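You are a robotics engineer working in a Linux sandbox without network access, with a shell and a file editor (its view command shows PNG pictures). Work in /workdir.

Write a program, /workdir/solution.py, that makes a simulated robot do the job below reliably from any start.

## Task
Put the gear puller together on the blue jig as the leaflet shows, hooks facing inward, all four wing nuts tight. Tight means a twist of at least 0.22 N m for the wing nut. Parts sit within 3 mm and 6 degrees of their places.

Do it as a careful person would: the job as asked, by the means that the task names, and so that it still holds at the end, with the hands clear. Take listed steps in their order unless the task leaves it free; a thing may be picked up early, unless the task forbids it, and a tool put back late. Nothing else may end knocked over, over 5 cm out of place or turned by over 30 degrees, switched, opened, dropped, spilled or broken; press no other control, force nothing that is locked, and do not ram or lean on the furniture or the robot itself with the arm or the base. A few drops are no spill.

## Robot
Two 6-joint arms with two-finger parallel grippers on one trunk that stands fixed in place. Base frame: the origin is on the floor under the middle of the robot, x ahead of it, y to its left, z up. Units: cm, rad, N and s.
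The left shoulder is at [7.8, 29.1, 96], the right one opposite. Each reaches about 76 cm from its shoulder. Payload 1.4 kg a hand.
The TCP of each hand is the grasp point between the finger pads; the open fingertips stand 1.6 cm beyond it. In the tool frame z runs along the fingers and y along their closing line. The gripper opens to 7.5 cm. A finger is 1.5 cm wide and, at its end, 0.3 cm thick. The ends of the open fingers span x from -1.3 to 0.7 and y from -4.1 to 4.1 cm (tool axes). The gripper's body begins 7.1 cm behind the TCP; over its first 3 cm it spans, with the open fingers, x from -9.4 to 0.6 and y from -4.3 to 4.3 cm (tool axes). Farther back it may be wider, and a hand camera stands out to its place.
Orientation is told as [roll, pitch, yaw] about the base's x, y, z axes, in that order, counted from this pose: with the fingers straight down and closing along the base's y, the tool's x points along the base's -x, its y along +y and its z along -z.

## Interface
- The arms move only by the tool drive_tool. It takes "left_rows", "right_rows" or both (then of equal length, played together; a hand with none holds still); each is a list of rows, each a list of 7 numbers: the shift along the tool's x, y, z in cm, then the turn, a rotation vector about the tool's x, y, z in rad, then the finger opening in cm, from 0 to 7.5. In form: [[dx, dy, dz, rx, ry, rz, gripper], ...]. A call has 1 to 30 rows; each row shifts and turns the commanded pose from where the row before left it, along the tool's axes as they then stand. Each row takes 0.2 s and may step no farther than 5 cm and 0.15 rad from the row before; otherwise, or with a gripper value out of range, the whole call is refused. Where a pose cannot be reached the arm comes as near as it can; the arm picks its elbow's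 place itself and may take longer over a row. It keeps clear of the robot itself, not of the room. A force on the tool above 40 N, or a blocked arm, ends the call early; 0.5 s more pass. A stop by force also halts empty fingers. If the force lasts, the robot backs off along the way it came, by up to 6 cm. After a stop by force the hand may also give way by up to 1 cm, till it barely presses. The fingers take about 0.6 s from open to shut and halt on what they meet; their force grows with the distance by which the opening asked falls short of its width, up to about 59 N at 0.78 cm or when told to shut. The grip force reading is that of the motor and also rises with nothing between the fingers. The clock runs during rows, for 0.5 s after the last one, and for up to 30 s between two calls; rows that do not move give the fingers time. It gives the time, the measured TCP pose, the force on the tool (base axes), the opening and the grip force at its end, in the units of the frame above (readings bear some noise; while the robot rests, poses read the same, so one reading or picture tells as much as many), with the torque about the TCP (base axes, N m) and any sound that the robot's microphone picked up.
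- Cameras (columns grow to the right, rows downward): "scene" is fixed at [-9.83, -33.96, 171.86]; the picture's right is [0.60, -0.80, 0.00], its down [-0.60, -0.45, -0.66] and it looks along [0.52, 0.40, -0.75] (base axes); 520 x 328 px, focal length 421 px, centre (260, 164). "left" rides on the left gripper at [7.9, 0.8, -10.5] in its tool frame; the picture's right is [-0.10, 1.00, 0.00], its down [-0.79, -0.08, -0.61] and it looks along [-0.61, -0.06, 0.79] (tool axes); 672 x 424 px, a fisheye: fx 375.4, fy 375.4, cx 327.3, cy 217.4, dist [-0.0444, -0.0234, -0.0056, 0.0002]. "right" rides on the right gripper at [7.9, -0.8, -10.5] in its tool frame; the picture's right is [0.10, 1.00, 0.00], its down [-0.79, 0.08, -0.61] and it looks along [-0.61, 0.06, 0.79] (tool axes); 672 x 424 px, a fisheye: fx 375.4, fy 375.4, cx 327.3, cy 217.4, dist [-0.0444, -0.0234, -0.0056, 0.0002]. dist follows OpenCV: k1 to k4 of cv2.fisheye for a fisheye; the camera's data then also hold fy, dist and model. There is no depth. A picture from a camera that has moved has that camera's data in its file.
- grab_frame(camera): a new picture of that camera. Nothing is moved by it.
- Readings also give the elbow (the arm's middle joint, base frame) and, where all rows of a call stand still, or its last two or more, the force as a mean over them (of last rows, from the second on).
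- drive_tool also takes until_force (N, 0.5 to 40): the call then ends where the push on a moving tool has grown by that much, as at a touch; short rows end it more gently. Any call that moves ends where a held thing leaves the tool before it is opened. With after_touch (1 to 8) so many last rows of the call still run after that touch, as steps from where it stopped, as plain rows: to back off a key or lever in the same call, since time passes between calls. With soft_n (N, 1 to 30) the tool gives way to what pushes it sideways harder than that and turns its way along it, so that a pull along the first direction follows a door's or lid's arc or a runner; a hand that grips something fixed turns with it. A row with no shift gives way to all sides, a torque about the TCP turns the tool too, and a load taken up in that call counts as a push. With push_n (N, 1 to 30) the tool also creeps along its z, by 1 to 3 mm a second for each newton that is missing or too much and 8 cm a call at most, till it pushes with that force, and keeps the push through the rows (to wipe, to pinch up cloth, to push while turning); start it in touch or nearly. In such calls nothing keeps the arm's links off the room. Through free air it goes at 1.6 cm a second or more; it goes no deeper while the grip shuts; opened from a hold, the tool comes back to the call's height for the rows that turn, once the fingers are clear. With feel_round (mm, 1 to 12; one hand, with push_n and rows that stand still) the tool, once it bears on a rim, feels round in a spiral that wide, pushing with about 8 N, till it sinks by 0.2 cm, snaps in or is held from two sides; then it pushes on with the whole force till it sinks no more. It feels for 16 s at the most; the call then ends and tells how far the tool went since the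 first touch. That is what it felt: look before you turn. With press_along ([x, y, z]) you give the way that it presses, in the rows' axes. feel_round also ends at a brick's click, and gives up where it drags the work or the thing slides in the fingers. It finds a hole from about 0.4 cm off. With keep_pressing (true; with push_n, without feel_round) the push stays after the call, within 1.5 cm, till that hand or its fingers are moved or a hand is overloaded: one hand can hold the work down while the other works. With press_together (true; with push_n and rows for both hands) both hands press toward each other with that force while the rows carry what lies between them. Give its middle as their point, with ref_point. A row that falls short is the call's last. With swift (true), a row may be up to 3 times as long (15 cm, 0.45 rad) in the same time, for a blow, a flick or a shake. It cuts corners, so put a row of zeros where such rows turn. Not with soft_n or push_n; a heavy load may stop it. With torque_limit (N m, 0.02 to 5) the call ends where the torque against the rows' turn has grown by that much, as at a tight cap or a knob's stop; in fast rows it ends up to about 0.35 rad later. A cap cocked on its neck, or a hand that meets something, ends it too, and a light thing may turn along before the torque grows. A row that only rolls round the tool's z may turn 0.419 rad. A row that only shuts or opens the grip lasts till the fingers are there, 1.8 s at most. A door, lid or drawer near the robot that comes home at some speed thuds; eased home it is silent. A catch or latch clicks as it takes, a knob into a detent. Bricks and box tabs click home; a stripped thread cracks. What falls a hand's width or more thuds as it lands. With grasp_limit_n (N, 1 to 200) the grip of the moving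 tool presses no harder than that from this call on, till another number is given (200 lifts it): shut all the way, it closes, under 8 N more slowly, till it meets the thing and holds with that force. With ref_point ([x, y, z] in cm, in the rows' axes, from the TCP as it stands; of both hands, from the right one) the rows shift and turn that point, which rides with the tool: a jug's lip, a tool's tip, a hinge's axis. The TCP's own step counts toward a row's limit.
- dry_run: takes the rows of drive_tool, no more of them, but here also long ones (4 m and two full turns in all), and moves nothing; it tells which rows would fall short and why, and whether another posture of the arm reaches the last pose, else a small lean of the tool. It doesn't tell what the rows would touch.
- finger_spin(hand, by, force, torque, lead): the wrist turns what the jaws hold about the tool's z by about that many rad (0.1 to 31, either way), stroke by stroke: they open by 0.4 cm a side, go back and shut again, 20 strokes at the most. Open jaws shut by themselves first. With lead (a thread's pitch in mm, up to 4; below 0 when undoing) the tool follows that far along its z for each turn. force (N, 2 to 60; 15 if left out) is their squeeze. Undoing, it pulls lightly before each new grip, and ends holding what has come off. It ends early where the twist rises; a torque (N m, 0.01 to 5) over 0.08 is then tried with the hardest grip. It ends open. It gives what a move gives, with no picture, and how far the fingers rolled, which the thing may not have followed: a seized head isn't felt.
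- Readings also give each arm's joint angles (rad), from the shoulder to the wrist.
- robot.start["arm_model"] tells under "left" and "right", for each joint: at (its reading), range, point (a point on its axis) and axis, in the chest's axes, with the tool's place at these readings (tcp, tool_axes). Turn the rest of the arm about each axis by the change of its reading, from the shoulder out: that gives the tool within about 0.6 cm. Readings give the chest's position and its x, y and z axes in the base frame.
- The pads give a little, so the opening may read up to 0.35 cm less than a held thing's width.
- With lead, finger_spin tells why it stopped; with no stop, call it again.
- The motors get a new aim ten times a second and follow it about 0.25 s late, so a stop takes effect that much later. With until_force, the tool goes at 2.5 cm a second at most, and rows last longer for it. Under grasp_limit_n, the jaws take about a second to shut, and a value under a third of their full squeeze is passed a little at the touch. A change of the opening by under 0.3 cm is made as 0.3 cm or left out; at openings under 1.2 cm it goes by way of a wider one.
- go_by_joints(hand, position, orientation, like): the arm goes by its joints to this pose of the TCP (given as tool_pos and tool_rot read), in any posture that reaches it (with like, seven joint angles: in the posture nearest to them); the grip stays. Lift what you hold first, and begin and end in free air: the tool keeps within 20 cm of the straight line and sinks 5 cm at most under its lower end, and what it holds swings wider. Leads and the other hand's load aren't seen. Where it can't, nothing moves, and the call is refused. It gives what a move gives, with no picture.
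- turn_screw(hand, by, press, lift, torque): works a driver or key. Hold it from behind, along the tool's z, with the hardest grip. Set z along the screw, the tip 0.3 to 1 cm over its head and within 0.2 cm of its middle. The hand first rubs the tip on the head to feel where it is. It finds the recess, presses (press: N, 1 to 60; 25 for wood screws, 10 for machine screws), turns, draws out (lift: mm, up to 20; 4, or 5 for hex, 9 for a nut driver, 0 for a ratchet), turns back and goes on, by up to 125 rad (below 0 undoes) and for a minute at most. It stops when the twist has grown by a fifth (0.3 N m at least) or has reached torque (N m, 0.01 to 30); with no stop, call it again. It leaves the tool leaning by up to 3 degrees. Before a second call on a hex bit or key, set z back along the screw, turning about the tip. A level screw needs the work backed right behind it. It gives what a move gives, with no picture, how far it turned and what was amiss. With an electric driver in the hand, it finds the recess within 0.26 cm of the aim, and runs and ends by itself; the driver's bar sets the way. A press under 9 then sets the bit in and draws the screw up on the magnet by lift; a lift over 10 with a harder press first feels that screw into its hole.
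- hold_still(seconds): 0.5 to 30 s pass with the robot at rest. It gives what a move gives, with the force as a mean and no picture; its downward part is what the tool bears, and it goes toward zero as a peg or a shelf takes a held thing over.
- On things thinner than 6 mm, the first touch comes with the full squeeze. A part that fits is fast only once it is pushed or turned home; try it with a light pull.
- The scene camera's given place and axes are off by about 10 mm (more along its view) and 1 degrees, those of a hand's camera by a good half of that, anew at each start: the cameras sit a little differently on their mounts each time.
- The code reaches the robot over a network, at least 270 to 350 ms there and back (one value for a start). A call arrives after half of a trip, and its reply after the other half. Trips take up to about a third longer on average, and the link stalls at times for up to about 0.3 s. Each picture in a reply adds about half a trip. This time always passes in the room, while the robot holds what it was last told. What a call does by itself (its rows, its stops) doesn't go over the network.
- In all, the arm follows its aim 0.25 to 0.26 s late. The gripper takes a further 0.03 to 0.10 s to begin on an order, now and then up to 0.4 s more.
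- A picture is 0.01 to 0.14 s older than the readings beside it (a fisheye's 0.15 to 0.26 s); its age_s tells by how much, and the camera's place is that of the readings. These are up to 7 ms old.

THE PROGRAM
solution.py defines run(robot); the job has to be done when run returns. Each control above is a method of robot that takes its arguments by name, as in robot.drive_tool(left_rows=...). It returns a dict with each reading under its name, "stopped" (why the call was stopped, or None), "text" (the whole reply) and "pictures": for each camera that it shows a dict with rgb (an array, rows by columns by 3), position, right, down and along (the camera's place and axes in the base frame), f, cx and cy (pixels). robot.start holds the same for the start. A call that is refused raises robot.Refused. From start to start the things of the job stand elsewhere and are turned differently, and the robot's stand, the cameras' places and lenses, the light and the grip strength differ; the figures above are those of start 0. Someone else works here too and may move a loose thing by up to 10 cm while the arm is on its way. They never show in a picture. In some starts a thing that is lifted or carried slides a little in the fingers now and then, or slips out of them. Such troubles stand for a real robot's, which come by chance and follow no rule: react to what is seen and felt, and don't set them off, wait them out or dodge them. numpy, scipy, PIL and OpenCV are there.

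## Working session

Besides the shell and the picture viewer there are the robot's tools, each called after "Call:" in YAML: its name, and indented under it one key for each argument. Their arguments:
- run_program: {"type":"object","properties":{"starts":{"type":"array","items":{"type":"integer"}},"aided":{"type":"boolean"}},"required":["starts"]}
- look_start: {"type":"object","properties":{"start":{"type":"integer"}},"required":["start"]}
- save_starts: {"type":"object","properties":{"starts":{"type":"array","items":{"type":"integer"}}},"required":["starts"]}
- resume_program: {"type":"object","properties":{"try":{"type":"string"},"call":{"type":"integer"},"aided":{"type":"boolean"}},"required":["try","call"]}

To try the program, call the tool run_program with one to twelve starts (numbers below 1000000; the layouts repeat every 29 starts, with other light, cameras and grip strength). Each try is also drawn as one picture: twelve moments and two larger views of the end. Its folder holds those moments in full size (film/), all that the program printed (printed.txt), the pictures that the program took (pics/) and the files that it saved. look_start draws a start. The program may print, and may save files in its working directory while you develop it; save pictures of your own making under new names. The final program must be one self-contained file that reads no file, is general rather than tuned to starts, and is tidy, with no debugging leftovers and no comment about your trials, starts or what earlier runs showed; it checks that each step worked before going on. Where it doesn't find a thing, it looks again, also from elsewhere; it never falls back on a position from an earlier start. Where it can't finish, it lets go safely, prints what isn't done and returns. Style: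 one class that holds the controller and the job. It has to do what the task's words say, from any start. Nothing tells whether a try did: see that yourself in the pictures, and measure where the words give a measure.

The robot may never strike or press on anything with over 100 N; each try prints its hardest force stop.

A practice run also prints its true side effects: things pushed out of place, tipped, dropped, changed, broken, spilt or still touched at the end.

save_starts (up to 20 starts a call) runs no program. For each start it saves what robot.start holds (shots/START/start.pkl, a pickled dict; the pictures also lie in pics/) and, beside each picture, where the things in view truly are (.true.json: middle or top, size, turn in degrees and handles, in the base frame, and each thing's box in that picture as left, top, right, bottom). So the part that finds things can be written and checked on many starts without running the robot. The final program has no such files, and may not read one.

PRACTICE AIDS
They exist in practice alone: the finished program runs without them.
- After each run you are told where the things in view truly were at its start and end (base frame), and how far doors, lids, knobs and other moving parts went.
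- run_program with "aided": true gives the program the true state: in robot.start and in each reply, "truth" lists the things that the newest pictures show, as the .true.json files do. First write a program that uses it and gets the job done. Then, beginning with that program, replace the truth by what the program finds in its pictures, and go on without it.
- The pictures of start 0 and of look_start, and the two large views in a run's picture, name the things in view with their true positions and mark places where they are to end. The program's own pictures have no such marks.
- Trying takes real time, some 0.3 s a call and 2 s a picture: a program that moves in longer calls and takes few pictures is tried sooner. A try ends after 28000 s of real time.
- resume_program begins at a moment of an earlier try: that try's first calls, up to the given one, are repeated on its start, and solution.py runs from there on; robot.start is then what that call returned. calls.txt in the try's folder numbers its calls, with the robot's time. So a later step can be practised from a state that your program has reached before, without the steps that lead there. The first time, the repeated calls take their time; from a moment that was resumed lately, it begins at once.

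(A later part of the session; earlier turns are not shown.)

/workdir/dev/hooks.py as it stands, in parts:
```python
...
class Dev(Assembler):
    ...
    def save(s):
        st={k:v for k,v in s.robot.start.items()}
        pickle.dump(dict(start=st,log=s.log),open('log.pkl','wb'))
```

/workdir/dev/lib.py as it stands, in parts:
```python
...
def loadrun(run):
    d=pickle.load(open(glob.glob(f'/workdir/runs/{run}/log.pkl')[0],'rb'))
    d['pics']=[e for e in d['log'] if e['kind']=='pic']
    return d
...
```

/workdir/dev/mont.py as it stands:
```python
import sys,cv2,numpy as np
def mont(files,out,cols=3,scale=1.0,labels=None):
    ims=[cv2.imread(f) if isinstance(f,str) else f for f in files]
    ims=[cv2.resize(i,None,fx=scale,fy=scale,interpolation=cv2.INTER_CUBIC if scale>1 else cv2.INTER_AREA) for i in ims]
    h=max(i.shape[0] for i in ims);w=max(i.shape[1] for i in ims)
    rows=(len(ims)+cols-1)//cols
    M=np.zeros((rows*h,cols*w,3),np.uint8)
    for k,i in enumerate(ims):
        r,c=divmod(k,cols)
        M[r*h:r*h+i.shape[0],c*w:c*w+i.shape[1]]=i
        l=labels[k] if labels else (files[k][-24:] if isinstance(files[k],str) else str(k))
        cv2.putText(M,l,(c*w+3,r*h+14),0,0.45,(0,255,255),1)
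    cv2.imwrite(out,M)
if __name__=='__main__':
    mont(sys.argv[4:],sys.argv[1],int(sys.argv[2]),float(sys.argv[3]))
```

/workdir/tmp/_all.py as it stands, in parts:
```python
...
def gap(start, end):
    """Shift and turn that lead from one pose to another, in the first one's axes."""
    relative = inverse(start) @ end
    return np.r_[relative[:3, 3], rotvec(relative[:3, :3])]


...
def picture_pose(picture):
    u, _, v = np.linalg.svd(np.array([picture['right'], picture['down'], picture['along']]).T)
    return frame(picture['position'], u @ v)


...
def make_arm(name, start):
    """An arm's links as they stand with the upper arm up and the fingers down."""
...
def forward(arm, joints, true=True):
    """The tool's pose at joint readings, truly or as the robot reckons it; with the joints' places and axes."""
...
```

```bash
cd /workdir; grep -vE 'identify|review|jig|STATE|slot' runs/029_start42/log.txt | grep -vE ' (tap|shaken|sunk) '| awk '$1>=280 && $1<=420' | cut -c1-170 | head -50; echo ...; grep -vE 'identify|review|jig|STATE|slot' runs/029_start42/log.txt | awk '/######## seat 15/{p=1} p' | cut -c1-170 | head -50
```

```text
283 reach 1.36 [  0.2  -0.1   2.0 |  0.6  -0.4   0.4]
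284 shut 1.00 0.82 55.00
286 held bolt 0.71 [ -0.2   0.6   1.1 |  0.9   0.6   0.2] 0.82
290 held bolt 0.71 [ -0.3   0.3   0.3 | -1.2  -0.3   0.1] 0.82
291 aimed [ -1.1  -1.5   9.7 |  0.7  -0.6   0.4]
301 held bolt 0.73 [ -0.2   0.2   0.1 | -0.3  -0.1  -0.1] 0.82
302 aimed [ -1.2  -0.6  10.8 | -0.1   0.4   0.1]
312 held bolt 0.70 [ -0.2   0.3   0.1 | -0.1   0.0   0.0] 0.82
315 aimed [ -0.0   1.4  10.1 |  0.4   0.1   0.2]
318 seat bolt 0.64 [  0.1   0.1   0.3 | -0.2   0.2  -0.0] else (0.48, array([-0.01, -0.  ,  0.28,  0.03, -0.01, -0.  ]))
321 seat bolt 0.78 [  0.0   0.1   0.3 |  0.2  -0.0  -0.0] else (0.58, array([-0.  ,  0.02,  0.32,  0.04, -0.01, -0.  ]))
321 === move link link right False 5.61 [48.4, -28.3, 75.6] 10.29 2.40 623.80
324 refit link 0.88 [  0.1  -0.3   0.5 |  0.0  -0.3  -0.2]
332 reach 1.42 [ -0.5   0.8   1.9 | -0.5  -0.3   0.2]
333 shut 2.40 2.30 55.50
335 held link 0.89 [ -0.8  -0.0   0.8 | -0.5   0.3   0.3] 2.30
349 === move link link left True 0.37 [23.9, 15.4, 74.3] 9.61 2.40 678.10
352 refit link 0.89 [  1.2  -1.8  -0.5 | -0.0  -0.4  -0.3]
359 reach 4.60 [  5.2  -3.7  -1.8 |  0.5   1.0  -0.4]
359 !! trouble the fingers did not get round a link
367 === move link link left True 1.14 [23.9, 15.5, 74.3] 29.84 2.40 710.70
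370 refit link 0.88 [  0.9  -1.6  -0.5 | -0.0  -0.4  -0.3]
373 !! trouble the arm was stopped
381 === move link link left True 2.54 [23.9, 15.5, 74.3] 10.27 2.40 738.40
384 refit link 0.88 [ -0.2  -1.2  -0.4 |  0.0  -0.5   0.2]
392 reach 4.42 [  4.8  -3.1  -2.4 |  0.4   0.9  -0.9]
392 !! trouble the fingers did not get round a link
400 === move link link left True 3.50 [23.9, 15.5, 74.3] 29.75 2.40 774.30
403 refit link 0.86 [  1.7  -1.7  -0.2 | -0.0  -0.3  -0.2]
410 reach 3.79 [  3.2  -4.3  -3.4 |  0.7   1.1  -1.0]
410 !! trouble the fingers did not get round a link
418 === move link link left True 4.97 [23.9, 15.5, 74.3] 9.78 2.40 808.60
...
######## seat 15 nut t 1779.5 cpu 128
941 === move nut nut left True 2.34 [24.4, 5.2, 73.7] 20.00 1.88 1779.50
946 refit nut 0.74 [  2.2  -0.7   0.1 |  0.0  -0.1   0.9]
954 reach 1.08 [  0.2   1.1  -1.5 |  0.0   0.2   0.5]
956 shut 1.88 1.76 54.70
958 held nut 0.71 [ -1.2  -0.5   1.6 | -0.4   0.4   0.6] 1.76
962 held nut 0.76 [ -0.3   0.1   0.1 |  0.2   0.0  -0.7] 1.76
963 aimed [ -0.8  -0.7  14.6 |  0.1   0.1   0.0]
964 tap [  2.6   1.2   6.9 |  0.4  -0.2   0.3]
965 tap [  2.3   1.0   7.0 |  0.4  -0.2   0.1]
966 tap [  2.3   1.4   7.1 |  0.4  -0.1   0.2]
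967 tap [  1.9   1.0   6.8 |  0.4  -0.1   0.2]
968 twisted [ 19.7 -13.3  28.9 |  6.2  -5.6 -156.3]
970 wobble 0.49
974 nut 0.75 [ -0.1   0.1   8.3 | -0.0  -0.2 -120.9] off [ -2.3 -15.2  -2.3 | -1.7  -0.5   0.1]
974 stroke 0 left 11 1.88 1.30 19.76
978 swung 1.22 [  2.5   1.1   1.1 | -0.0  -0.4   0.3]
!! 979 drive_tool stopped in row 2 (left hand): the held thing left the tool; the commanded pose is now the measured one []
980 !! trouble the arm was stopped
988 nut 0.73 [  0.2  -0.1   8.0 | -0.0  -0.0 -121.5] off [  0.6  -9.8  -2.3 |  0.7  -0.0  -0.5]
990 nut 0.81 [  0.1   0.0   8.1 | -0.1  -0.0 -121.1] off [ -0.1  -0.1   0.1 |  0.0  -0.0   0.4]
990 stroke 0 left 11 1.88 1.30 20.16
995 swung 0.43 [ -0.2   0.0   0.7 | -0.6   0.3  -0.1]
996 shut 1.88 1.79 31.40
997 twisted True -0.42 [0.11, 0.01, 0.12] [ 12.3  -8.1  12.6 |  4.9  -3.0 -164.8]
1000 nut 0.72 [ -0.2   0.2   7.7 | -0.0  -0.2  74.6] off [  5.3  17.6 -12.6 |  3.7  -0.9   0.7]
1000 stroke 1 left 12 1.88 1.30 20.11
1000 !! trouble a pose is out of reach
1008 nut 0.74 [  0.0   0.0   7.2 | -0.1  -0.0  74.3] off [  4.6  11.0  -8.3 |  0.8  -0.2  -0.1]
1010 nut 0.81 [  0.1   0.0   7.0 | -0.1   0.0  74.2] off [  0.0  -0.0  -0.2 |  0.0   0.1  -0.1]
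1010 stroke 0 left 12 1.88 1.30 20.16
1010 !! trouble a pose is out of reach
1018 nut 0.75 [  0.0  -0.0   7.2 | -0.1  -0.0  74.0] off [  0.3   2.4  -0.5 |  0.0   0.2  -0.1]
1020 nut 0.82 [  0.0   0.0   6.9 | -0.1  -0.0  74.3] off [  0.0   0.0  -0.3 |  0.0  -0.0   0.2]
1020 stroke 0 left 12 1.88 1.30 20.18
1020 !! trouble a pose is out of reach
1028 nut 0.74 [  0.1   0.0   7.2 | -0.1  -0.0  74.0] off [  0.3   2.0  -0.6 |  0.0   0.2  -0.1]
1030 nut 0.82 [  0.1   0.0   6.8 | -0.1   0.0  74.2] off [  0.0  -0.0  -0.3 |  0.0   0.1   0.2]
1030 stroke 0 left 12 1.88 1.30 20.14
1030 !! trouble a pose is out of reach
1038 nut 0.73 [  0.0  -0.1   7.2 | -0.0  -0.1  74.4] off [  0.1   2.1  -0.3 | -0.0   0.1   0.2]
1040 nut 0.81 [  0.0   0.0   6.9 | -0.0  -0.0  74.2] off [  0.1   0.0  -0.3 |  0.0   0.0  -0.2]
1040 stroke 0 left 12 1.88 1.30 20.27
1040 !! trouble a pose is out of reach
1048 nut 0.76 [  0.1  -0.0   7.2 | -0.1  -0.1  74.3] off [  0.3   2.3  -1.0 |  0.1   0.2   0.1]
1050 nut 0.79 [  0.0   0.0   6.9 | -0.1   0.0  74.3] off [  0.0   0.1  -0.3 |  0.0   0.0   0.1]
1050 stroke 0 left 12 1.88 1.30 20.17
1050 !! trouble a pose is out of reach
1058 nut 0.75 [  0.1  -0.0   7.3 | -0.1  -0.1  74.3] off [  0.3   2.2  -0.6 |  0.1   0.1   0.0]
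1060 nut 0.83 [  0.1   0.0   7.0 | -0.1   0.1  74.3] off [  0.1  -0.0  -0.3 |  0.0   0.1  -0.1]
```

```bash
cd /workdir; cat dev/lib.py | head -40; cat dev/moves.py; grep -nE '^ *(35[3-9]|37[0-3]|96[4-9]|970|997)\b' runs/029_start42/calls.txt | cut -c1-260
```

```text
import sys,glob,pickle,time
for f in sorted(glob.glob('/workdir/src/[a-y]_*.py')): _src=globals().get('_src','')+open(f).read()
open('/workdir/tmp/_all.py','w').write(_src); exec(compile(_src,'/workdir/tmp/_all.py','exec')); del _src
sys.path.insert(0,'/workdir/dev')
from mont import mont
np.set_printoptions(precision=3,suppress=True,linewidth=200)
def draw(view,things,others=(),s=2,img=None,col=(0,255,0)):
    im=cv2.resize(np.clip(view.raw[:,:,::-1] if hasattr(view,'raw') else view.rgb[:,:,::-1],0,255).astype(np.uint8),None,fx=s,fy=s,interpolation=cv2.INTER_CUBIC) if img is None else img
    for shape,pose in things:
      for u in pixels_of(view,carry(pose,shape.points[outline(view,shape,pose,others)])):
        x,y=np.round((u+0.5)*s-0.5).astype(int); im[y,x]=col
        if s>=3: im[y:y+2,x:x+2]=col
    return im
def crop(view,im,p,w,h,s):
    u=pixels_of(view,p); x=int(np.clip(u[0]-w/2,0,672-w));y=int(np.clip(u[1]-h/2,0,424-h))
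    return cv2.rotate(im[y*s:(y+h)*s,x*s:(x+w)*s],cv2.ROTATE_180)
def loadrun(run):
    d=pickle.load(open(glob.glob(f'/workdir/runs/{run}/log.pkl')[0],'rb'))
    d['pics']=[e for e in d['log'] if e['kind']=='pic']
    return d
def rgb(e): return cv2.imdecode(e['pic']['rgb'],1)
def viewof(e,pose=None):
    p=dict(e['pic']);p['rgb']=rgb(e); v=make_view(p,e['pose'] if pose is None else pose); v.raw=p['rgb']; v.opening=e['op']; v.joints=e['q']; return v
exec(open('/workdir/dev/lib.py').read())
d=loadrun(sys.argv[1]); a,b=map(int,sys.argv[2:4]); A={n:make_arm(n,pickle.load(open('/workdir/shots/0/start.pkl','rb'))) for n in ('left','right')}
for e in d['log']:
    if e['kind']=='pic': A[e['h']].error=e['error']
    if e['kind']=='move' and a<=e['n']<=b:
        T=tool_at(A[e['h']],e['q'])
        print(e['n'],e['h'][0],'p',T[:3,3].round(2),'q',e['q'].round(2),'dq',np.round((e['q']-e['q0'])*1e3).astype(int),'lag',np.round((e['aim']-e['q'])*1e3).astype(int),'F',e['F'],e['op'])
353:353 685.6 s drive_tool
354:354 687.1 s drive_tool
355:355 688.4 s drive_tool
356:356 689.7 s drive_tool
357:357 691.0 s drive_tool
358:358 692.2 s drive_tool
359:359 693.5 s drive_tool
370:370 716.7 s grab_frame
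371:371 718.5 s drive_tool
372:372 720.3 s drive_tool
373:373 721.4 s go_by_joints
964:964 1823.4 s drive_tool
965:965 1825.9 s drive_tool
966:966 1828.3 s drive_tool
967:967 1830.8 s drive_tool
968:968 1836.1 s drive_tool
969:969 1837.6 s drive_tool
970:970 1838.9 s drive_tool
997:997 1891.9 s drive_tool
```

```bash
cd /workdir; python3 dev/pic.py 029_start42:352,370,962,974 500 1 all
```

```text
(no output)
```

View /workdir/tmp/a.png

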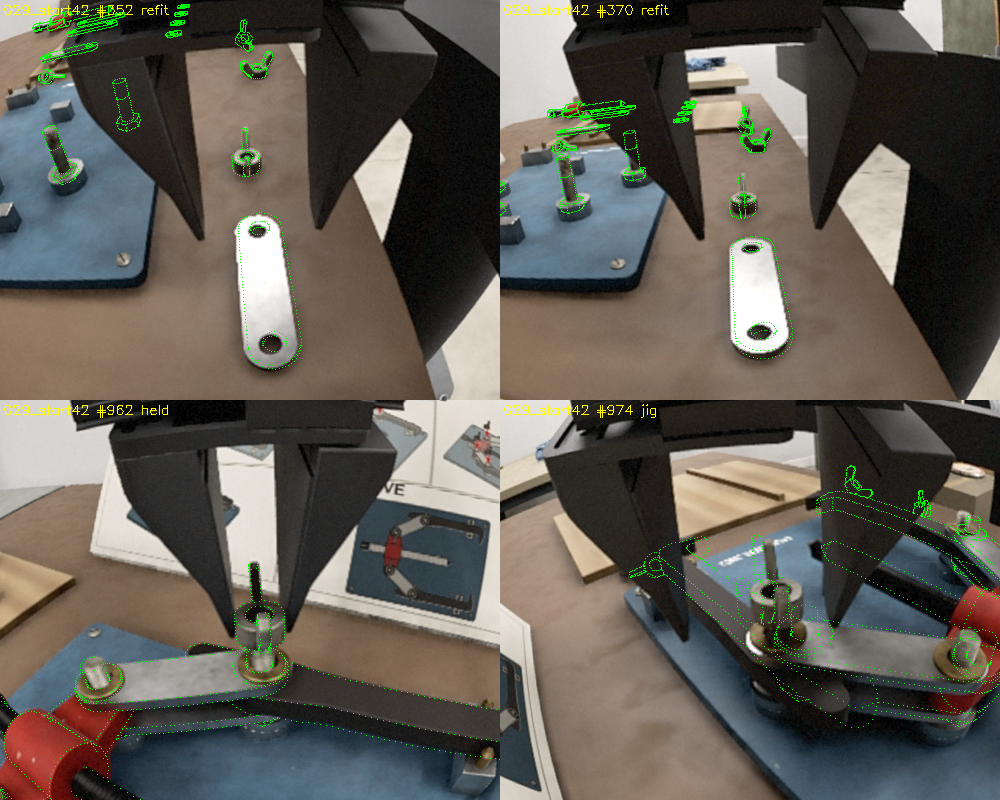

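```bash
cd /workdir; python3 dev/moves.py 029_start42 350 373; python3 dev/moves.py 029_start42 960 1000; grep -E '^(96[0-9]|97[0-9]|99[0-9]|1000) jig' runs/029_start42/log.txt
```

```text
350 l p [24.15 16.37 81.23] q [ 0.72  0.07  2.45  0.45  1.42 -0.85] dq [ 137  205  -30 -102  119   37] lag [  9  15 -16 -24  16  18] F [-2.9, 2.2, 1.6] 4.19
353 l p [23.92 16.28 78.07] q [ 0.72  0.18  2.49  0.3   1.42 -0.85] dq [   8  113   45 -145   -5    2] lag [ 10  19  10 -22   1  -6] F [0.8, 0.6, 1.7] 4.19
354 l p [23.65 16.33 75.76] q [ 0.74  0.28  2.51  0.2   1.43 -0.83] dq [ 14  99  15 -98  11  15] lag [ 10  25   9 -46  15  15] F [0.2, 0.9, 5.3] 4.19
355 l p [23.7  16.25 75.8 ] q [ 0.74  0.28  2.51  0.2   1.42 -0.83] dq [-1 -2  0 -2 -4 -3] lag [ -2   1  -5 -51 -31 -25] F [-0.9, 2.0, 3.3] 4.19
356 l p [23.69 16.25 75.79] q [ 0.74  0.28  2.51  0.2   1.42 -0.83] dq [0 0 0 0 0 1] lag [  2   1  -5 -52 -26  -1] F [-1.7, 1.7, 4.2] 4.19
357 l p [23.72 16.29 75.79] q [ 0.73  0.28  2.51  0.2   1.42 -0.83] dq [-2  0  0  0  0 -1] lag [ -1   1  -4 -51 -32 -26] F [0.5, 1.4, 3.5] 4.19
358 l p [23.72 16.29 75.79] q [ 0.73  0.28  2.51  0.2   1.42 -0.83] dq [0 0 0 0 0 0] lag [  1   1  -4 -51 -30 -25] F [-1.0, 0.4, 3.0] 4.19
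359 l p [23.72 16.29 75.79] q [ 0.73  0.28  2.51  0.2   1.42 -0.83] dq [0 0 0 0 0 0] lag [ -1   1  -4 -51 -33 -27] F [-0.8, 1.4, 4.0] 4.19
360 l p [23.36 16.39 75.87] q [ 0.74  0.28  2.51  0.22  1.42 -0.83] dq [ 1 -3  0 16 -7  5] lag [  1   4  -5 -17  10  -5] F [-2.3, 0.5, 2.8] 4.98
361 l p [23.45 16.34 84.15] q [ 0.73  0.    2.37  0.63  1.41 -0.84] dq [  -7 -277 -132  407   -3   -7] lag [ -4 -19 -20  23   0  -9] F [-0.1, -0.4, -1.7] 4.99
362 l p [21.07 15.86 85.03] q [ 0.78 -0.19  2.5   0.59  1.76  0.87] dq [  54 -187  124  -40  345 1702] lag [  4  16   0 -12  17  18] F [0.0, 0.6, 1.8] 7.49
364 l p [26.62 13.9  84.63] q [ 0.68  0.53  1.78  1.07  1.54 -0.01] dq [-105  719 -721  480 -220 -873] lag [ -7  27 -22  25 -17 -20] F [-4.3, 3.5, -0.2] 7.49
366 l p [23.52 18.48 85.1 ] q [ 0.57 -0.19  2.5   0.57  1.31 -0.89] dq [-110 -721  723 -491 -233 -881] lag [-10 -15  15 -25 -20 -24] F [1.7, -2.3, 1.0] 7.49
368 l p [23.87 18.31 80.61] q [ 0.41 -0.07  2.65  0.29  1.08 -1.11] dq [-160  121  153 -286 -229 -219] lag [ -4  15   3 -11  -9 -12] F [-0.8, 0.7, 1.1] 4.19
371 l p [23.94 17.44 77.73] q [ 0.45  0.08  2.69  0.09  1.09 -1.07] dq [  42  142   34 -192    9   32] lag [ 10  15  14 -32  18  19] F [-0.2, 0.7, 1.6] 4.19
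961 l p [48.88  0.85 81.96] q [0.64 1.07 0.81 1.06 1.87 1.14] dq [  2  14  66 -47   0  21] lag [  0  24  14 -22  10  13] F [-1.3, 0.6, 1.1] 1.76
963 l p [48.88  0.76 82.06] q [0.65 1.07 0.81 1.06 1.87 1.15] dq [ 1 -3  1  0  0 12] lag [-1 -4 -6 -1 -2 15] F [-2.0, 2.1, -1.0] 1.76
964 l p [49.06  0.83 81.17] q [0.64 1.09 0.81 1.04 1.88 1.15] dq [ -1  19  -2 -14   7  -1] lag [ 2 40  9  8 -6 -2] F [-1.3, 2.1, 5.7] 1.76
965 l p [49.09  0.9  81.18] q [0.64 1.09 0.82 1.04 1.87 1.15] dq [-2 -2  2 -2 -2 -4] lag [  0  43   4  11 -14  -1] F [-2.4, 1.5, 3.6] 1.76
966 l p [49.07  0.91 81.19] q [0.64 1.09 0.81 1.04 1.87 1.15] dq [0 0 0 2 0 2] lag [  0  42   7   8 -13  -3] F [-3.2, 3.1, 3.0] 1.76
967 l p [49.06  0.91 81.16] q [0.64 1.09 0.82 1.04 1.87 1.15] dq [ 0 -1  2 -2 -1  0] lag [  0  42   4  10 -14  -3] F [-5.8, 5.7, 2.3] 1.76
968 l p [51.06 -0.08 83.35] q [ 0.58  1.22  0.46  1.31  1.19 -1.63] dq [  -66   138  -354   269  -681 -2779] lag [ -6  86  14  67  -9 -25] F [-4.7, 2.5, 8.7] 1.76
969 l p [50.45  0.33 82.21] q [ 0.58  1.24  0.48  1.31  1.21 -1.55] dq [ 5 15 12 -2 16 74] lag [ -2 -22 -16  -2  36 -74] F [-23.7, 13.6, -0.2] 1.78
970 l p [50.37  0.23 81.7 ] q [ 0.58  1.27  0.44  1.32  1.2  -1.52] dq [ -1  29 -37  12 -11  31] lag [  -1  -51   21  -15  -54 -105] F [-6.3, 5.7, 2.8] 1.81
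971 l p [49.75  0.49 80.52] q [ 0.58  1.28  0.46  1.32  1.2  -1.52] dq [ 3 10 26 -3  0 -2] lag [ -1 -12 -29   2   2   2] F [2.8, -1.7, 0.5] 5.41
972 l p [51.64 -0.68 82.13] q [ 0.58  1.28  0.41  1.28  1.2  -1.52] dq [ -1  -2 -54 -40  -1  -1] lag [  1  46 -19 103   1  -3] F [-12.6, 7.5, 4.5] 5.38
975 l p [49.13 -0.05 81.46] q [0.65 1.19 0.6  1.21 1.87 1.3 ] dq [  70  -83  121  -68  672 2820] lag [ -8 -33  -4 -18  14  19] F [6.7, -5.7, 0.3] 5.41
976 l p [49.64 -0.16 82.17] q [0.65 1.18 0.59 1.21 1.87 1.31] dq [ -3  -8 -10  -2   5  17] lag [-16   7 -20   2  28  16] F [-4.2, 1.9, -1.8] 5.41
977 l p [49.55  0.65 80.98] q [0.64 1.19 0.61 1.2  1.89 1.31] dq [ -6  10  27 -11  15  -1] lag [ -9 -14   6 -24  15  -1] F [2.4, -2.8, 0.5] 5.41
978 l p [49.52  0.4  81.45] q [0.65 1.18 0.61 1.2  1.89 1.31] dq [  4 -10   1   0   0   1] lag [ -1   8 -51  37  -2  -2] F [-4.7, 4.4, -2.1] 5.41
981 l p [49.56  1.   80.98] q [0.64 1.18 0.63 1.19 1.91 1.31] dq [-1 -5  9 -4  0  0] lag [  0   3 -15   3   1  -1] F [-0.7, 0.7, -0.8] 2.58
982 l p [49.64  0.95 84.02] q [0.64 1.19 0.5  1.31 1.91 1.31] dq [  -1    4 -129  117    0    0] lag [ -2  45 -48  42   0  -5] F [-6.4, 6.0, 0.7] 2.58
983 l p [46.78  0.42 88.71] q [0.65 0.93 0.81 1.13 1.76 0.82] dq [  12 -257  307 -175 -143 -492] lag [  4 -42  23 -30 -20 -18] F [6.4, -5.1, 0.7] 7.5
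985 l p [46.97  2.41 88.54] q [ 0.61  0.83  1.01  0.95  1.54 -0.  ] dq [ -47 -103  201 -186 -226 -820] lag [ -9 -40  15 -31 -16 -19] F [2.5, -3.6, -0.4] 7.5
987 l p [48.58  3.4  88.55] q [ 0.56  0.93  0.82  1.13  1.32 -0.82] dq [ -44  101 -189  183 -221 -822] lag [ -9  28 -19  19 -17 -20] F [-7.3, 4.1, -1.5] 7.5
991 l p [48.6   0.94 83.34] q [0.64 1.15 0.61 1.26 1.87 1.29] dq [  80  216 -208  130  555 2122] lag [  2  12 -13  -3  11  14] F [2.1, -3.0, -0.2] 5.41
993 l p [48.29  1.22 80.12] q [0.64 1.16 0.72 1.16 1.88 1.3 ] dq [   2    8  112 -100    7    9] lag [  1  -2  16 -47   4   8] F [5.2, -5.7, 5.0] 5.41
994 l p [49.41  0.47 82.69] q [0.64 1.14 0.65 1.19 1.88 1.31] dq [ -2 -19 -65  25  -2  10] lag [  1  11 -12  20   2  20] F [-6.1, 4.7, -0.8] 5.41
995 l p [49.12  0.74 81.51] q [0.64 1.15 0.68 1.17 1.88 1.31] dq [  0  10  27 -17   2   0] lag [ -1 -18  35 -40  -1  -2] F [3.5, -3.9, 0.7] 5.41
996 l p [49.2   0.7  81.81] q [0.64 1.15 0.67 1.18 1.88 1.31] dq [  0   0 -11   8   0   0] lag [  1  -5  11 -12   1  -1] F [4.7, -3.7, 2.9] 1.79
997 l p [50.43  0.42 82.99] q [ 0.58  1.21  0.51  1.31  1.21 -1.61] dq [  -61    60  -162   129  -670 -2925] lag [ -3  78 -42  79 -17 -25] F [-6.3, 2.7, 4.1] 1.79
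998 l p [50.06  0.56 82.24] q [ 0.58  1.23  0.49  1.33  1.21 -1.61] dq [  3  24 -19  21   3  -3] lag [  0 -33  21 -27   0   3] F [6.0, -3.1, -0.6] 5.39
999 l p [50.21  0.43 82.48] q [ 0.58  1.23  0.48  1.33  1.21 -1.62] dq [  0   2 -13   3  -1  -2] lag [ -2  41 -62  63   2  -2] F [-7.2, 3.8, -1.4] 5.39
962 jig 0.72 [  0.4  -1.3   0.5]
974 jig 0.66 [  9.2  -4.6   1.7]
990 jig 0.72 [  2.0  -1.3   0.9]
1000 jig 0.67 [  9.3  -7.2   8.2]
```

View /workdir/runs/029_start42/film.png

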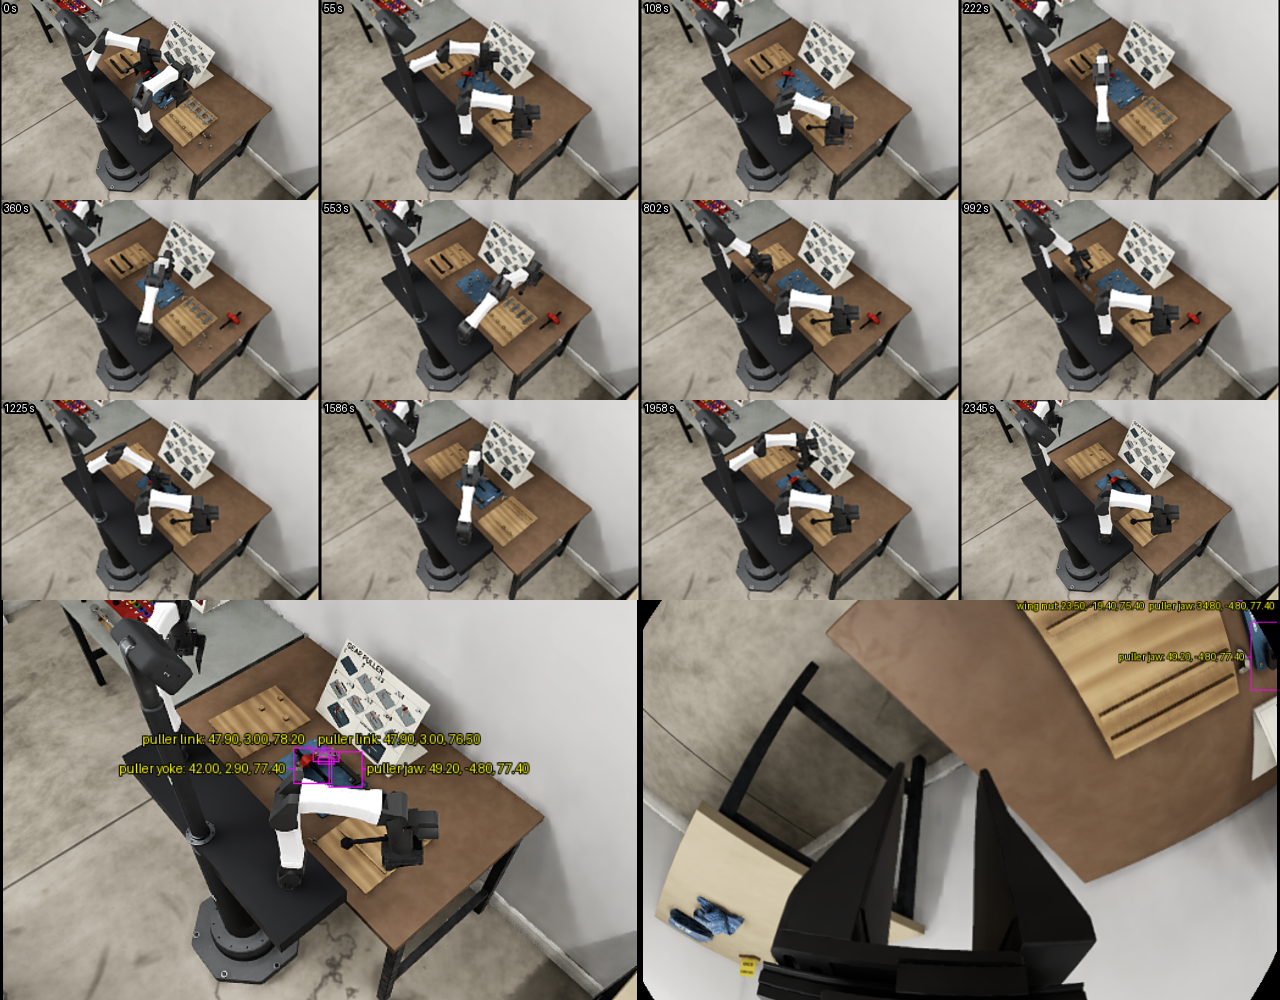

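```bash
cd /workdir; cat > dev/chk1.py <<'E'
exec(open('/workdir/dev/lib.py').read())
d=loadrun(sys.argv[1]); a,b=map(int,sys.argv[2:4]); A={n:make_arm(n,d['start']) for n in ('left','right')}
for e in d['pics']:
    if a<=e['n']<=b:
        arm=A[e['h']]; P=forward(arm,e['q'],False)[0]@arm.mount
        print(e['n'],e['q'].round(3),'lag',np.round((e['aim']-e['q'])*1e3).astype(int),'pic-vs-q',(gap(P,picture_pose(e['pic']))*np.repeat([10,1000],3)).round(1),e['pic'].get('age_s'))
print({k:(v.limits.round(2).tolist()) for k,v in A.items()}); print(d['pics'][-1]['error'].round(3))
E
python3 dev/chk1.py 029_start42 945 1012; python3 dev/chk1.py 029_start42 348 385; cat src/e_cal.py
```

```text
946 [ 0.875  0.198  2.319  0.292  1.31  -0.692] lag [ 11  21  13 -23 -17 -16] pic-vs-q [ 1.8 -0.3  1.9 -4.6 -5.6 -0.1] 0.236
958 [ 0.919  0.274  2.278  0.246  1.326 -0.644] lag [ -1 -30 -19  21  -2  -5] pic-vs-q [ 1.7  0.4  0.3 -2.  -1.  -1.6] 0.234
962 [0.645 1.071 0.813 1.059 1.867 1.142] lag [ -1  26  15 -24  13  14] pic-vs-q [ 0.  -0.7  1.2 -1.5  2.   1. ] 0.231
974 [ 0.578  1.273  0.477  1.277  1.196 -1.525] lag [  5  49 -86 105   1  -3] pic-vs-q [ 2.1 -0.1  1.9 -4.6 -4.3 -0.1] 0.228
984 [0.651 0.934 0.809 1.135 1.768 0.821] lag [  7 -43  23 -31 -22 -19] pic-vs-q [-0.3 -0.1 -0.7  0.7 -8.1  2.2] 0.226
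986 [0.61  0.83  1.01  0.949 1.542 0.001] lag [-11 -42  15 -32 -19 -20] pic-vs-q [ 2.3  0.6  0.9 -4.5 -4.4 -1.2] 0.247
988 [ 0.565  0.928  0.823  1.13   1.32  -0.821] lag [-12  30 -20  20 -20 -21] pic-vs-q [ 2.5 -1.1  0.3 -3.6 -5.2 -3. ] 0.244
990 [ 0.565  0.931  0.816  1.133  1.319 -0.826] lag [-11  27 -13  16 -18 -17] pic-vs-q [ 1.7 -1.2 -0.1 -2.  -2.3 -5.6] 0.247
1000 [ 0.585  1.232  0.476  1.332  1.21  -1.616] lag [ -4  42 -62  64   2  -2] pic-vs-q [ 2.4 -0.5 -1.1 -3.3  3.6  0.8] 0.235
1004 [0.65  0.924 0.835 1.118 1.763 0.816] lag [ 13 -38   6 -20  24  24] pic-vs-q [-1.3 -0.3 -0.2 -4.3  1.3 -1.9] 0.24
1006 [0.609 0.823 1.024 0.931 1.544 0.003] lag [-12 -36   3 -16 -21 -22] pic-vs-q [ 2.7  1.   0.8 -6.2 -4.8 -0.3] 0.227
1008 [ 0.565  0.927  0.819  1.13   1.321 -0.821] lag [-12  29 -16  21 -20 -22] pic-vs-q [ 2.3 -1.  -0.2 -3.3 -5.6 -3.3] 0.225
1010 [ 0.563  0.928  0.816  1.133  1.319 -0.826] lag [-10  27 -12  17 -18 -17] pic-vs-q [ 1.8 -0.9  0.1 -2.6 -2.  -4.6] 0.225
{'left': [[-2.58, 3.02], [-1.54, 2.06], [0.03, 3.05], [-1.54, 1.54], [0.03, 3.11], [-2.06, 2.06]], 'right': [[-2.58, 3.02], [-1.54, 2.06], [0.03, 3.05], [-1.54, 1.54], [0.03, 3.11], [-2.06, 2.06]]}
[-0.018  0.015  0.013  0.046  0.015 -0.     0.051 -0.172 -0.04   0.     0.007  0.005  0.016  0.     0.029  0.002 -0.018  0.001]
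349 [ 0.582 -0.132  2.476  0.553  1.304 -0.886] lag [ -8 -20  19 -32 -18 -21] pic-vs-q [ 2.6 -0.2  1.3 -8.3 -1.6  3.9] 0.247
352 [ 0.713  0.07   2.447  0.448  1.419 -0.849] lag [ 11  16 -17 -22  18  17] pic-vs-q [ 2.1  0.5  1.1 -1.9  0.2  1.7] 0.227
363 [ 0.779 -0.186  2.499  0.586  1.757  0.865] lag [  7  17   0 -13  19  19] pic-vs-q [ 0.  -0.1  0.6 -1.7  0.2  1.6] 0.243
365 [ 0.679  0.532  1.778  1.064  1.542 -0.006] lag [ -9  28 -23  27 -20 -21] pic-vs-q [ 1.8  0.1 -0.1  5.  -7.4 -2.8] 0.237
367 [ 0.57  -0.186  2.501  0.576  1.309 -0.887] lag [-13 -16  15 -26 -23 -25] pic-vs-q [ 2.4 -0.2  1.  -7.5 -2.1  2.7] 0.235
370 [ 0.41  -0.066  2.655  0.287  1.079 -1.106] lag [ -6  15   2 -10 -11 -13] pic-vs-q [ 1.6 -0.4  0.2 -4.8  0.8 -4. ] 0.232
377 [ 0.779 -0.186  2.503  0.589  1.758  0.866] lag [  9   9   2 -14  18  18] pic-vs-q [ 0.1 -0.2  0.3 -2.  -0.5  2.1] 0.254
379 [ 0.684  0.533  1.783  1.064  1.541 -0.002] lag [-13  22 -18  25 -19 -26] pic-vs-q [ 1.8  0.4 -0.2  3.8 -7.2 -0.3] 0.241
381 [ 0.574 -0.184  2.502  0.577  1.312 -0.886] lag [-17 -26  20 -27 -25 -28] pic-vs-q [  2.7  -0.6   0.7 -14.    0.3   6.4] 0.249
384 [ 0.704  0.067  2.453  0.465  1.401 -0.866] lag [ -1  17   2 -19  -1  -7] pic-vs-q [ 1.9  0.1  0.5 -1.9 -1.7  0. ] 0.238
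{'left': [[-2.58, 3.02], [-1.54, 2.06], [0.03, 3.05], [-1.54, 1.54], [0.03, 3.11], [-2.06, 2.06]], 'right': [[-2.58, 3.02], [-1.54, 2.06], [0.03, 3.05], [-1.54, 1.54], [0.03, 3.11], [-2.06, 2.06]]}
[-0.018  0.015  0.013  0.046  0.015 -0.     0.051 -0.172 -0.04   0.     0.007  0.005  0.016  0.     0.029  0.002 -0.018  0.001]

    # ------------------------------------------------------------ calibrating

    def calibrate(self, move_jig):
        """Fits the joints' zeros, the cameras' mounts and the arms' feet to all sightings of the jig."""
        scale = np.r_[DOUBT, DOUBT, np.array([5, 5, 0.5]) * (1 if move_jig else 1e-6)]
        for _ in range(3):
            normal, pull = np.eye(39), -np.r_[self.arms[0].error, self.arms[1].error, 0, 0, 0] / scale
            for sighting in self.sightings:
                arm = sighting.arm
                first = 18 * (arm is self.arms[1])
                mount = arm.mount @ nudge(arm.error[6:12])
                slope = np.zeros((6, 39))
                if sighting.joints is None:
                    miss = gap(np.eye(4), sighting.camera @ inverse(mount))
                else:
                    tool = tool_at(arm, sighting.joints)
                    miss = gap(tool, self.jig.pose @ sighting.camera @ inverse(mount))
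                    slope[:, first:first + 6] = np.kron(np.eye(2), tool[:3, :3].T) @ jacobian(arm, sighting.joints)
                    slope[:, first + 12:first + 18] = adjoint(inverse(tool) @ frame(arm.foot))
                    slope[:, 36:] = -adjoint(inverse(tool) @ self.jig.pose)[:, [0, 1, 5]]
                slope[:, first + 6:first + 12] = adjoint(mount)
                slope *= scale
                weight = np.linalg.inv(sighting.doubt)
                weight /= 1 + miss @ weight @ miss / 40
                normal += slope.T @ weight @ slope
                pull += slope.T @ weight @ miss
            step = np.linalg.solve(normal, pull) * scale
            self.arms[0].error += step[:18]
            self.arms[1].error += step[18:36]
            self.jig.pose = self.jig.pose @ level(step[36], step[37], 0, step[38])

    def jig_fit(self, view, doubt):
        """Where the jig appears in a view, when its pose is uncertain by about doubt cm; None if it isn't seen."""
        shape, others = self.landmark, self.others(view, self.jig)
        starts = [self.jig.pose] if len(outline(view, shape, self.jig.pose, others)) >= 150 else []
        if doubt > 1:
            starts.append(best_patch(floor_plan([view], PLATE, jig_colour), JIG_SIZE, PLATE)[0])
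        rough, fits = doubt > 0.35, []
        for start in starts:
            for shift in slide(view, shape, start, min(24 * doubt, 40), others, 3) if rough else [np.eye(4)]:
                fits.append(settle([view], shape, shift @ start, shift @ view.tool, np.repeat([1, 0.05], 3) * min(doubt, 1),
                                   others, (10, 8, 6, 4, 3, 2.5, 2.5) if rough else (6, 4, 3, 2.5, 2.5)))
        best = max(fits, key=lambda fit: fit.match, default=None)
        return best if best and best.match > 0.5 else None

    def register(self, view):
        """Moves a view till it agrees with the jig.  Gives what leads from true poses to those that the arm takes them for."""
        fit = self.jig_fit(view, 0.2) or self.jig_fit(view, 0.5)
        slip = fit.pose @ inverse(self.jig.pose) if fit else np.eye(4)
        self.note('jig', fit and fit.match, carry(slip, carry(view.tool, Z)) - carry(view.tool, Z))
        view.pose, view.tool = inverse(slip) @ view.pose, inverse(slip) @ view.tool
        return slip

    def sight_jig(self, view, doubt, move_jig=False):
        """Uses a view of the jig to calibrate."""
        fit = self.jig_fit(view, doubt)
        if fit:
            self.sightings.append(Item(arm=view.arm, joints=view.joints, camera=inverse(fit.pose) @ view.pose,
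                                       doubt=fit.doubt + np.diag(np.repeat([0.06, 0.002], 3) ** 2)))
            self.calibrate(move_jig)
        return fit

    def sharpen(self, views):
        """Calibrates with whatever these views show of the jig, and brings their poses up to date."""
        for view in views:
            view.pose, view.tool = self.camera(view.arm, view.joints), tool_at(view.arm, view.joints)
            if not any(sighting.joints is view.joints for sighting in self.sightings):
                self.sight_jig(view, 0.3, True)
        for view in views:
            view.pose, view.tool = self.camera(view.arm, view.joints), tool_at(view.arm, view.joints)

    def others(self, view, thing):
        """The shapes and poses of what may hide a thing in a view."""
        return [(other.shape, view.tool @ other.grip if other is view.arm.held else other.pose)
                for other in self.fixtures + self.parts if other is not thing and other.pose is not None]

    def viewpoints(self, arm, target, distances, yaws, tilts):
        """Joints from which the camera looks at a point, in clear air."""
        cloud, radial = self.surroundings(), np.arctan2(*(target - arm.foot)[1::-1])
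        for distance, yaw, tilt in product(distances, yaws, tilts):
            pose = hand_pose((0, 0, 0), radial + yaw, tilt)
            pose[:3, 3] = target - pose[:3, :3] @ (LENS + distance * np.array([-0.33, 0, 0.944]))
            joints = solve(arm, pose, 0.12)
            if joints is not None and pose[2, 3] > 84 and self.clearance(pose, cloud, 0, 7.5) > 2.2:
                yield joints

    def find_jig(self):
        """Looks over the table from above with every camera till the blue plate shows."""
        self.park(self.arms[1])
        views = []
        for yaws in ((0.75, 0.25), (1.0, 0.5, 0, -0.4)):
            for arm, yaw in product(self.arms, yaws):
                self.travel(arm, np.array([yaw, -0.13, 1.7, 1.27, 1.57, 0]), 7.5)
                views.append(self.look(arm))
            self.jig.pose, share = best_patch(floor_plan(views, PLATE, jig_colour), JIG_SIZE, PLATE)
            if share > 0.5:
                return views
        raise Failed('the jig was not found')

    def learn_arm(self, arm, count=8):
        """Looks at the jig from stances as unlike each other as can be."""
        options = [joints for spot in ((0, 0, 0), (-6, 5, 0), (5, 3, 0), (-5, -6, 0), (4, -6, 0))
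                   for joints in self.viewpoints(arm, carry(self.jig.pose, spot), (22, 30), np.linspace(-1.5, 1.5, 7), (-0.3, 0, 0.3, 0.6))]
        for joints in list(options[::3]):
            options += [joints + (0, 0, 0, 0, lean, 0) - (lean * 0.45 * arm.signs[0] * arm.signs[4], 0.04, 0, 0, 0, 0) for lean in (-0.3, 0.3)]
        cloud = self.surroundings()
        options = np.array([joints for joints in options if self.clearance(tool_at(arm, joints), cloud, 0, 7.5) > 2.2])
        chosen = [options[np.abs(options - options.mean(0)).sum(1).argmin()]]
        while len(chosen) < count:
            apart = np.linalg.norm((options[:, None] - chosen) * (1.5, 1, 1, 1, 2, 0.7), axis=2).min(1)
            chosen.append(options[apart.argmax()])
        seen = 0
        while chosen:
            here = self.joints(arm) if seen else chosen[0]
            self.travel(arm, chosen.pop(np.abs(np.array(chosen) - here).max(1).argmin()), 7.5)
            seen += bool(self.sight_jig(self.look(arm), (3, 2, 1.5, 1)[min(seen, 3)], True))
        if seen < count / 2:
            raise Failed('the jig is not where it seemed to be')
```

```bash
cd /workdir; cat > dev/chk2.py <<'E'
exec(open('/workdir/dev/lib.py').read())
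import re
rows=[]
for s in (29,37,42,51,33,32,48,53):
    d=loadrun(f'029_start{s}'); P={e['n']:e for e in d['pics']}
    L=open(f'/workdir/runs/029_start{s}/log.txt').read().split('\n')
    prev=None
    for l in L:
        m=re.match(r'(\d+) jig ([\d.]+) \[(.*)\]',l)
        if m and int(m[1]) in P and int(m[1])!=prev:
            prev=int(m[1]); e=P[prev]
            if prev-2 in P or prev-4 in P and False: continue
            v=np.array([float(x) for x in re.findall(r'-?\d+\.\d',m[3])])
            rows.append((s,prev,e['h']=='right',*e['q'],*(e['aim']-e['q']),*v))
    del d
R=np.array(rows); np.save('/workdir/tmp/jigerr.npy',R)
err=np.linalg.norm(R[:,-3:],axis=1)
for lo,hi in ((0,.5),(.5,.6),(.6,.7),(.7,.85),(.85,1.1),(1.1,1.5),(1.5,2),(2,3)):
    k=(R[:,5]>=lo)&(R[:,5]<hi)
    if k.any(): print(lo,hi,k.sum(),np.percentile(err[k],[50,90,100]).round(1))
for r in R[np.argsort(-err)[:25]]: print(int(r[0]),int(r[1]),int(r[2]),r[3:9].round(2),(r[9:15]*1e3).round(),r[15:])
E
python3 dev/chk2.py
```

```text
0 0.5 2 [12.4 13.9 14.3]
0.5 0.6 4 [1.6 1.8 1.9]
0.6 0.7 18 [2.7 3.6 5.8]
0.7 0.85 56 [2.  2.5 4.9]
0.85 1.1 374 [1.5 2.4 4.8]
1.1 1.5 113 [1.3 2.7 3.2]
1.5 2 56 [1.2 2.2 2.8]
2 3 68 [1.2 2.3 3.6]
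42 1000 0 [ 0.58  1.23  0.48  1.33  1.21 -1.62] [ -4.  42. -62.  64.   2.  -2.] [ 9.3 -7.2  8.2]
42 974 0 [ 0.58  1.27  0.48  1.28  1.2  -1.52] [  5.  49. -86. 105.   1.  -3.] [ 9.2 -4.6  1.7]
32 1385 0 [ 0.43  1.21  0.61  1.03  0.96 -1.04] [-13. -64.   7. -33. -36.  14.] [ 3.4 -0.5  4.7]
53 522 0 [ 0.39  1.12  0.73  1.13  1.36 -0.53] [  2. -50.   2.   2.  -1.   0.] [ 4.1 -2.7  0.5]
33 905 0 [0.12 1.03 0.93 1.19 1.59 1.63] [ -5.  12.   9. -29.   7.  -2.] [-1.7 -0.7  4.4]
33 2135 0 [ 0.09  1.02  0.95  0.99  1.5  -0.24] [  4. -46. -12.  20.   3.  -1.] [2.6 3.  0.7]
51 1616 0 [ 0.6   1.19  0.63  1.24  1.43 -0.39] [ -2. -58.   7.   8.  -1.  -4.] [ 1.  -3.9  0.2]
33 1375 0 [0.08 1.02 0.93 1.06 1.69 0.68] [  3. -45.  -0.  18.   0.  -2.] [1.2 1.9 3.3]
48 189 0 [-0.17  0.28  2.27  0.25  1.68  0.28] [  6. -25.  10.  15.  21.   8.] [3.5 0.5 0.6]
42 853 1 [0.84 0.94 1.07 0.96 1.57 0.08] [ -8.  25.  16. -25.  22.  10.] [0.5 1.1 3.3]
32 223 1 [ 0.7   1.11  0.9   0.51  1.51 -0.13] [ -0. -44.  -6.  14.  -3.  -2.] [ 2.7  2.2 -0.2]
33 1446 0 [0.07 1.03 0.93 1.05 1.64 0.5 ] [  1. -46. -16.  19.  -0.  -1.] [2.1 2.4 1.4]
33 1250 0 [ 0.12  1.02  0.91  1.28  1.42 -2.03] [  6. -48.   2.  14.   0.  -2.] [-0.1  3.3  1.1]
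53 304 0 [ 0.39  0.99  1.05  0.84  1.33 -0.53] [ -1. -28. -40.  32.  -0.   1.] [ 1.8 -2.8 -1. ]
33 1422 0 [0.07 1.02 0.94 1.04 1.64 0.54] [  2. -39. -23.  25.  -0.   0.] [1.4 2.8 1.5]
42 624 0 [ 0.63  1.1   0.8   0.91  1.21 -0.9 ] [ -1. -39. -24.  29.  -3.  -4.] [ 2.5 -0.7  2.3]
33 1486 0 [0.08 1.04 0.9  1.05 1.65 0.48] [  2. -49.  10.  18.   2.   1.] [2.3 2.2 1.3]
53 156 0 [ 0.44  1.05  0.94  0.76  1.52 -0.03] [  1. -40. -19.  19.  -0.  -3.] [ 3.3 -0.1 -0.9]
51 1582 0 [ 0.6   1.17  0.66  1.24  1.42 -0.46] [ -5. -45.  -5.   7.  -1.  -1.] [ 1.8 -2.9  0.1]
33 1460 0 [0.07 1.04 0.89 1.06 1.65 0.53] [  1. -49.  18.   5.  -0.  -1.] [1.4 2.5 1.8]
53 649 1 [ 0.73  0.96  1.11  0.32  1.5  -0.1 ] [  3. -47.   0.  13.  -2.  -3.] [0.2 2.4 2.1]
32 1393 0 [ 0.43  1.21  0.61  1.01  0.95 -1.03] [ -1. -25. -41.  39.  -0.  -3.] [ 1.4 -1.   2.6]
51 428 1 [ 0.42  0.75  1.46  0.63  1.26 -1.17] [-15. -62.   9. -37. -35.  14.] [ 0.3 -0.1  3.1]
33 3743 0 [ 0.11  1.01  0.96  1.02  1.41 -0.76] [ -1. -35. -35.  33.  -3.  -4.] [ 2.5 -1.2 -1.3]
51 469 1 [ 0.41  0.73  1.49  0.6   1.23 -1.18] [-11. -57.  13.   8. -34. -19.] [0.5 0.3 3. ]
```

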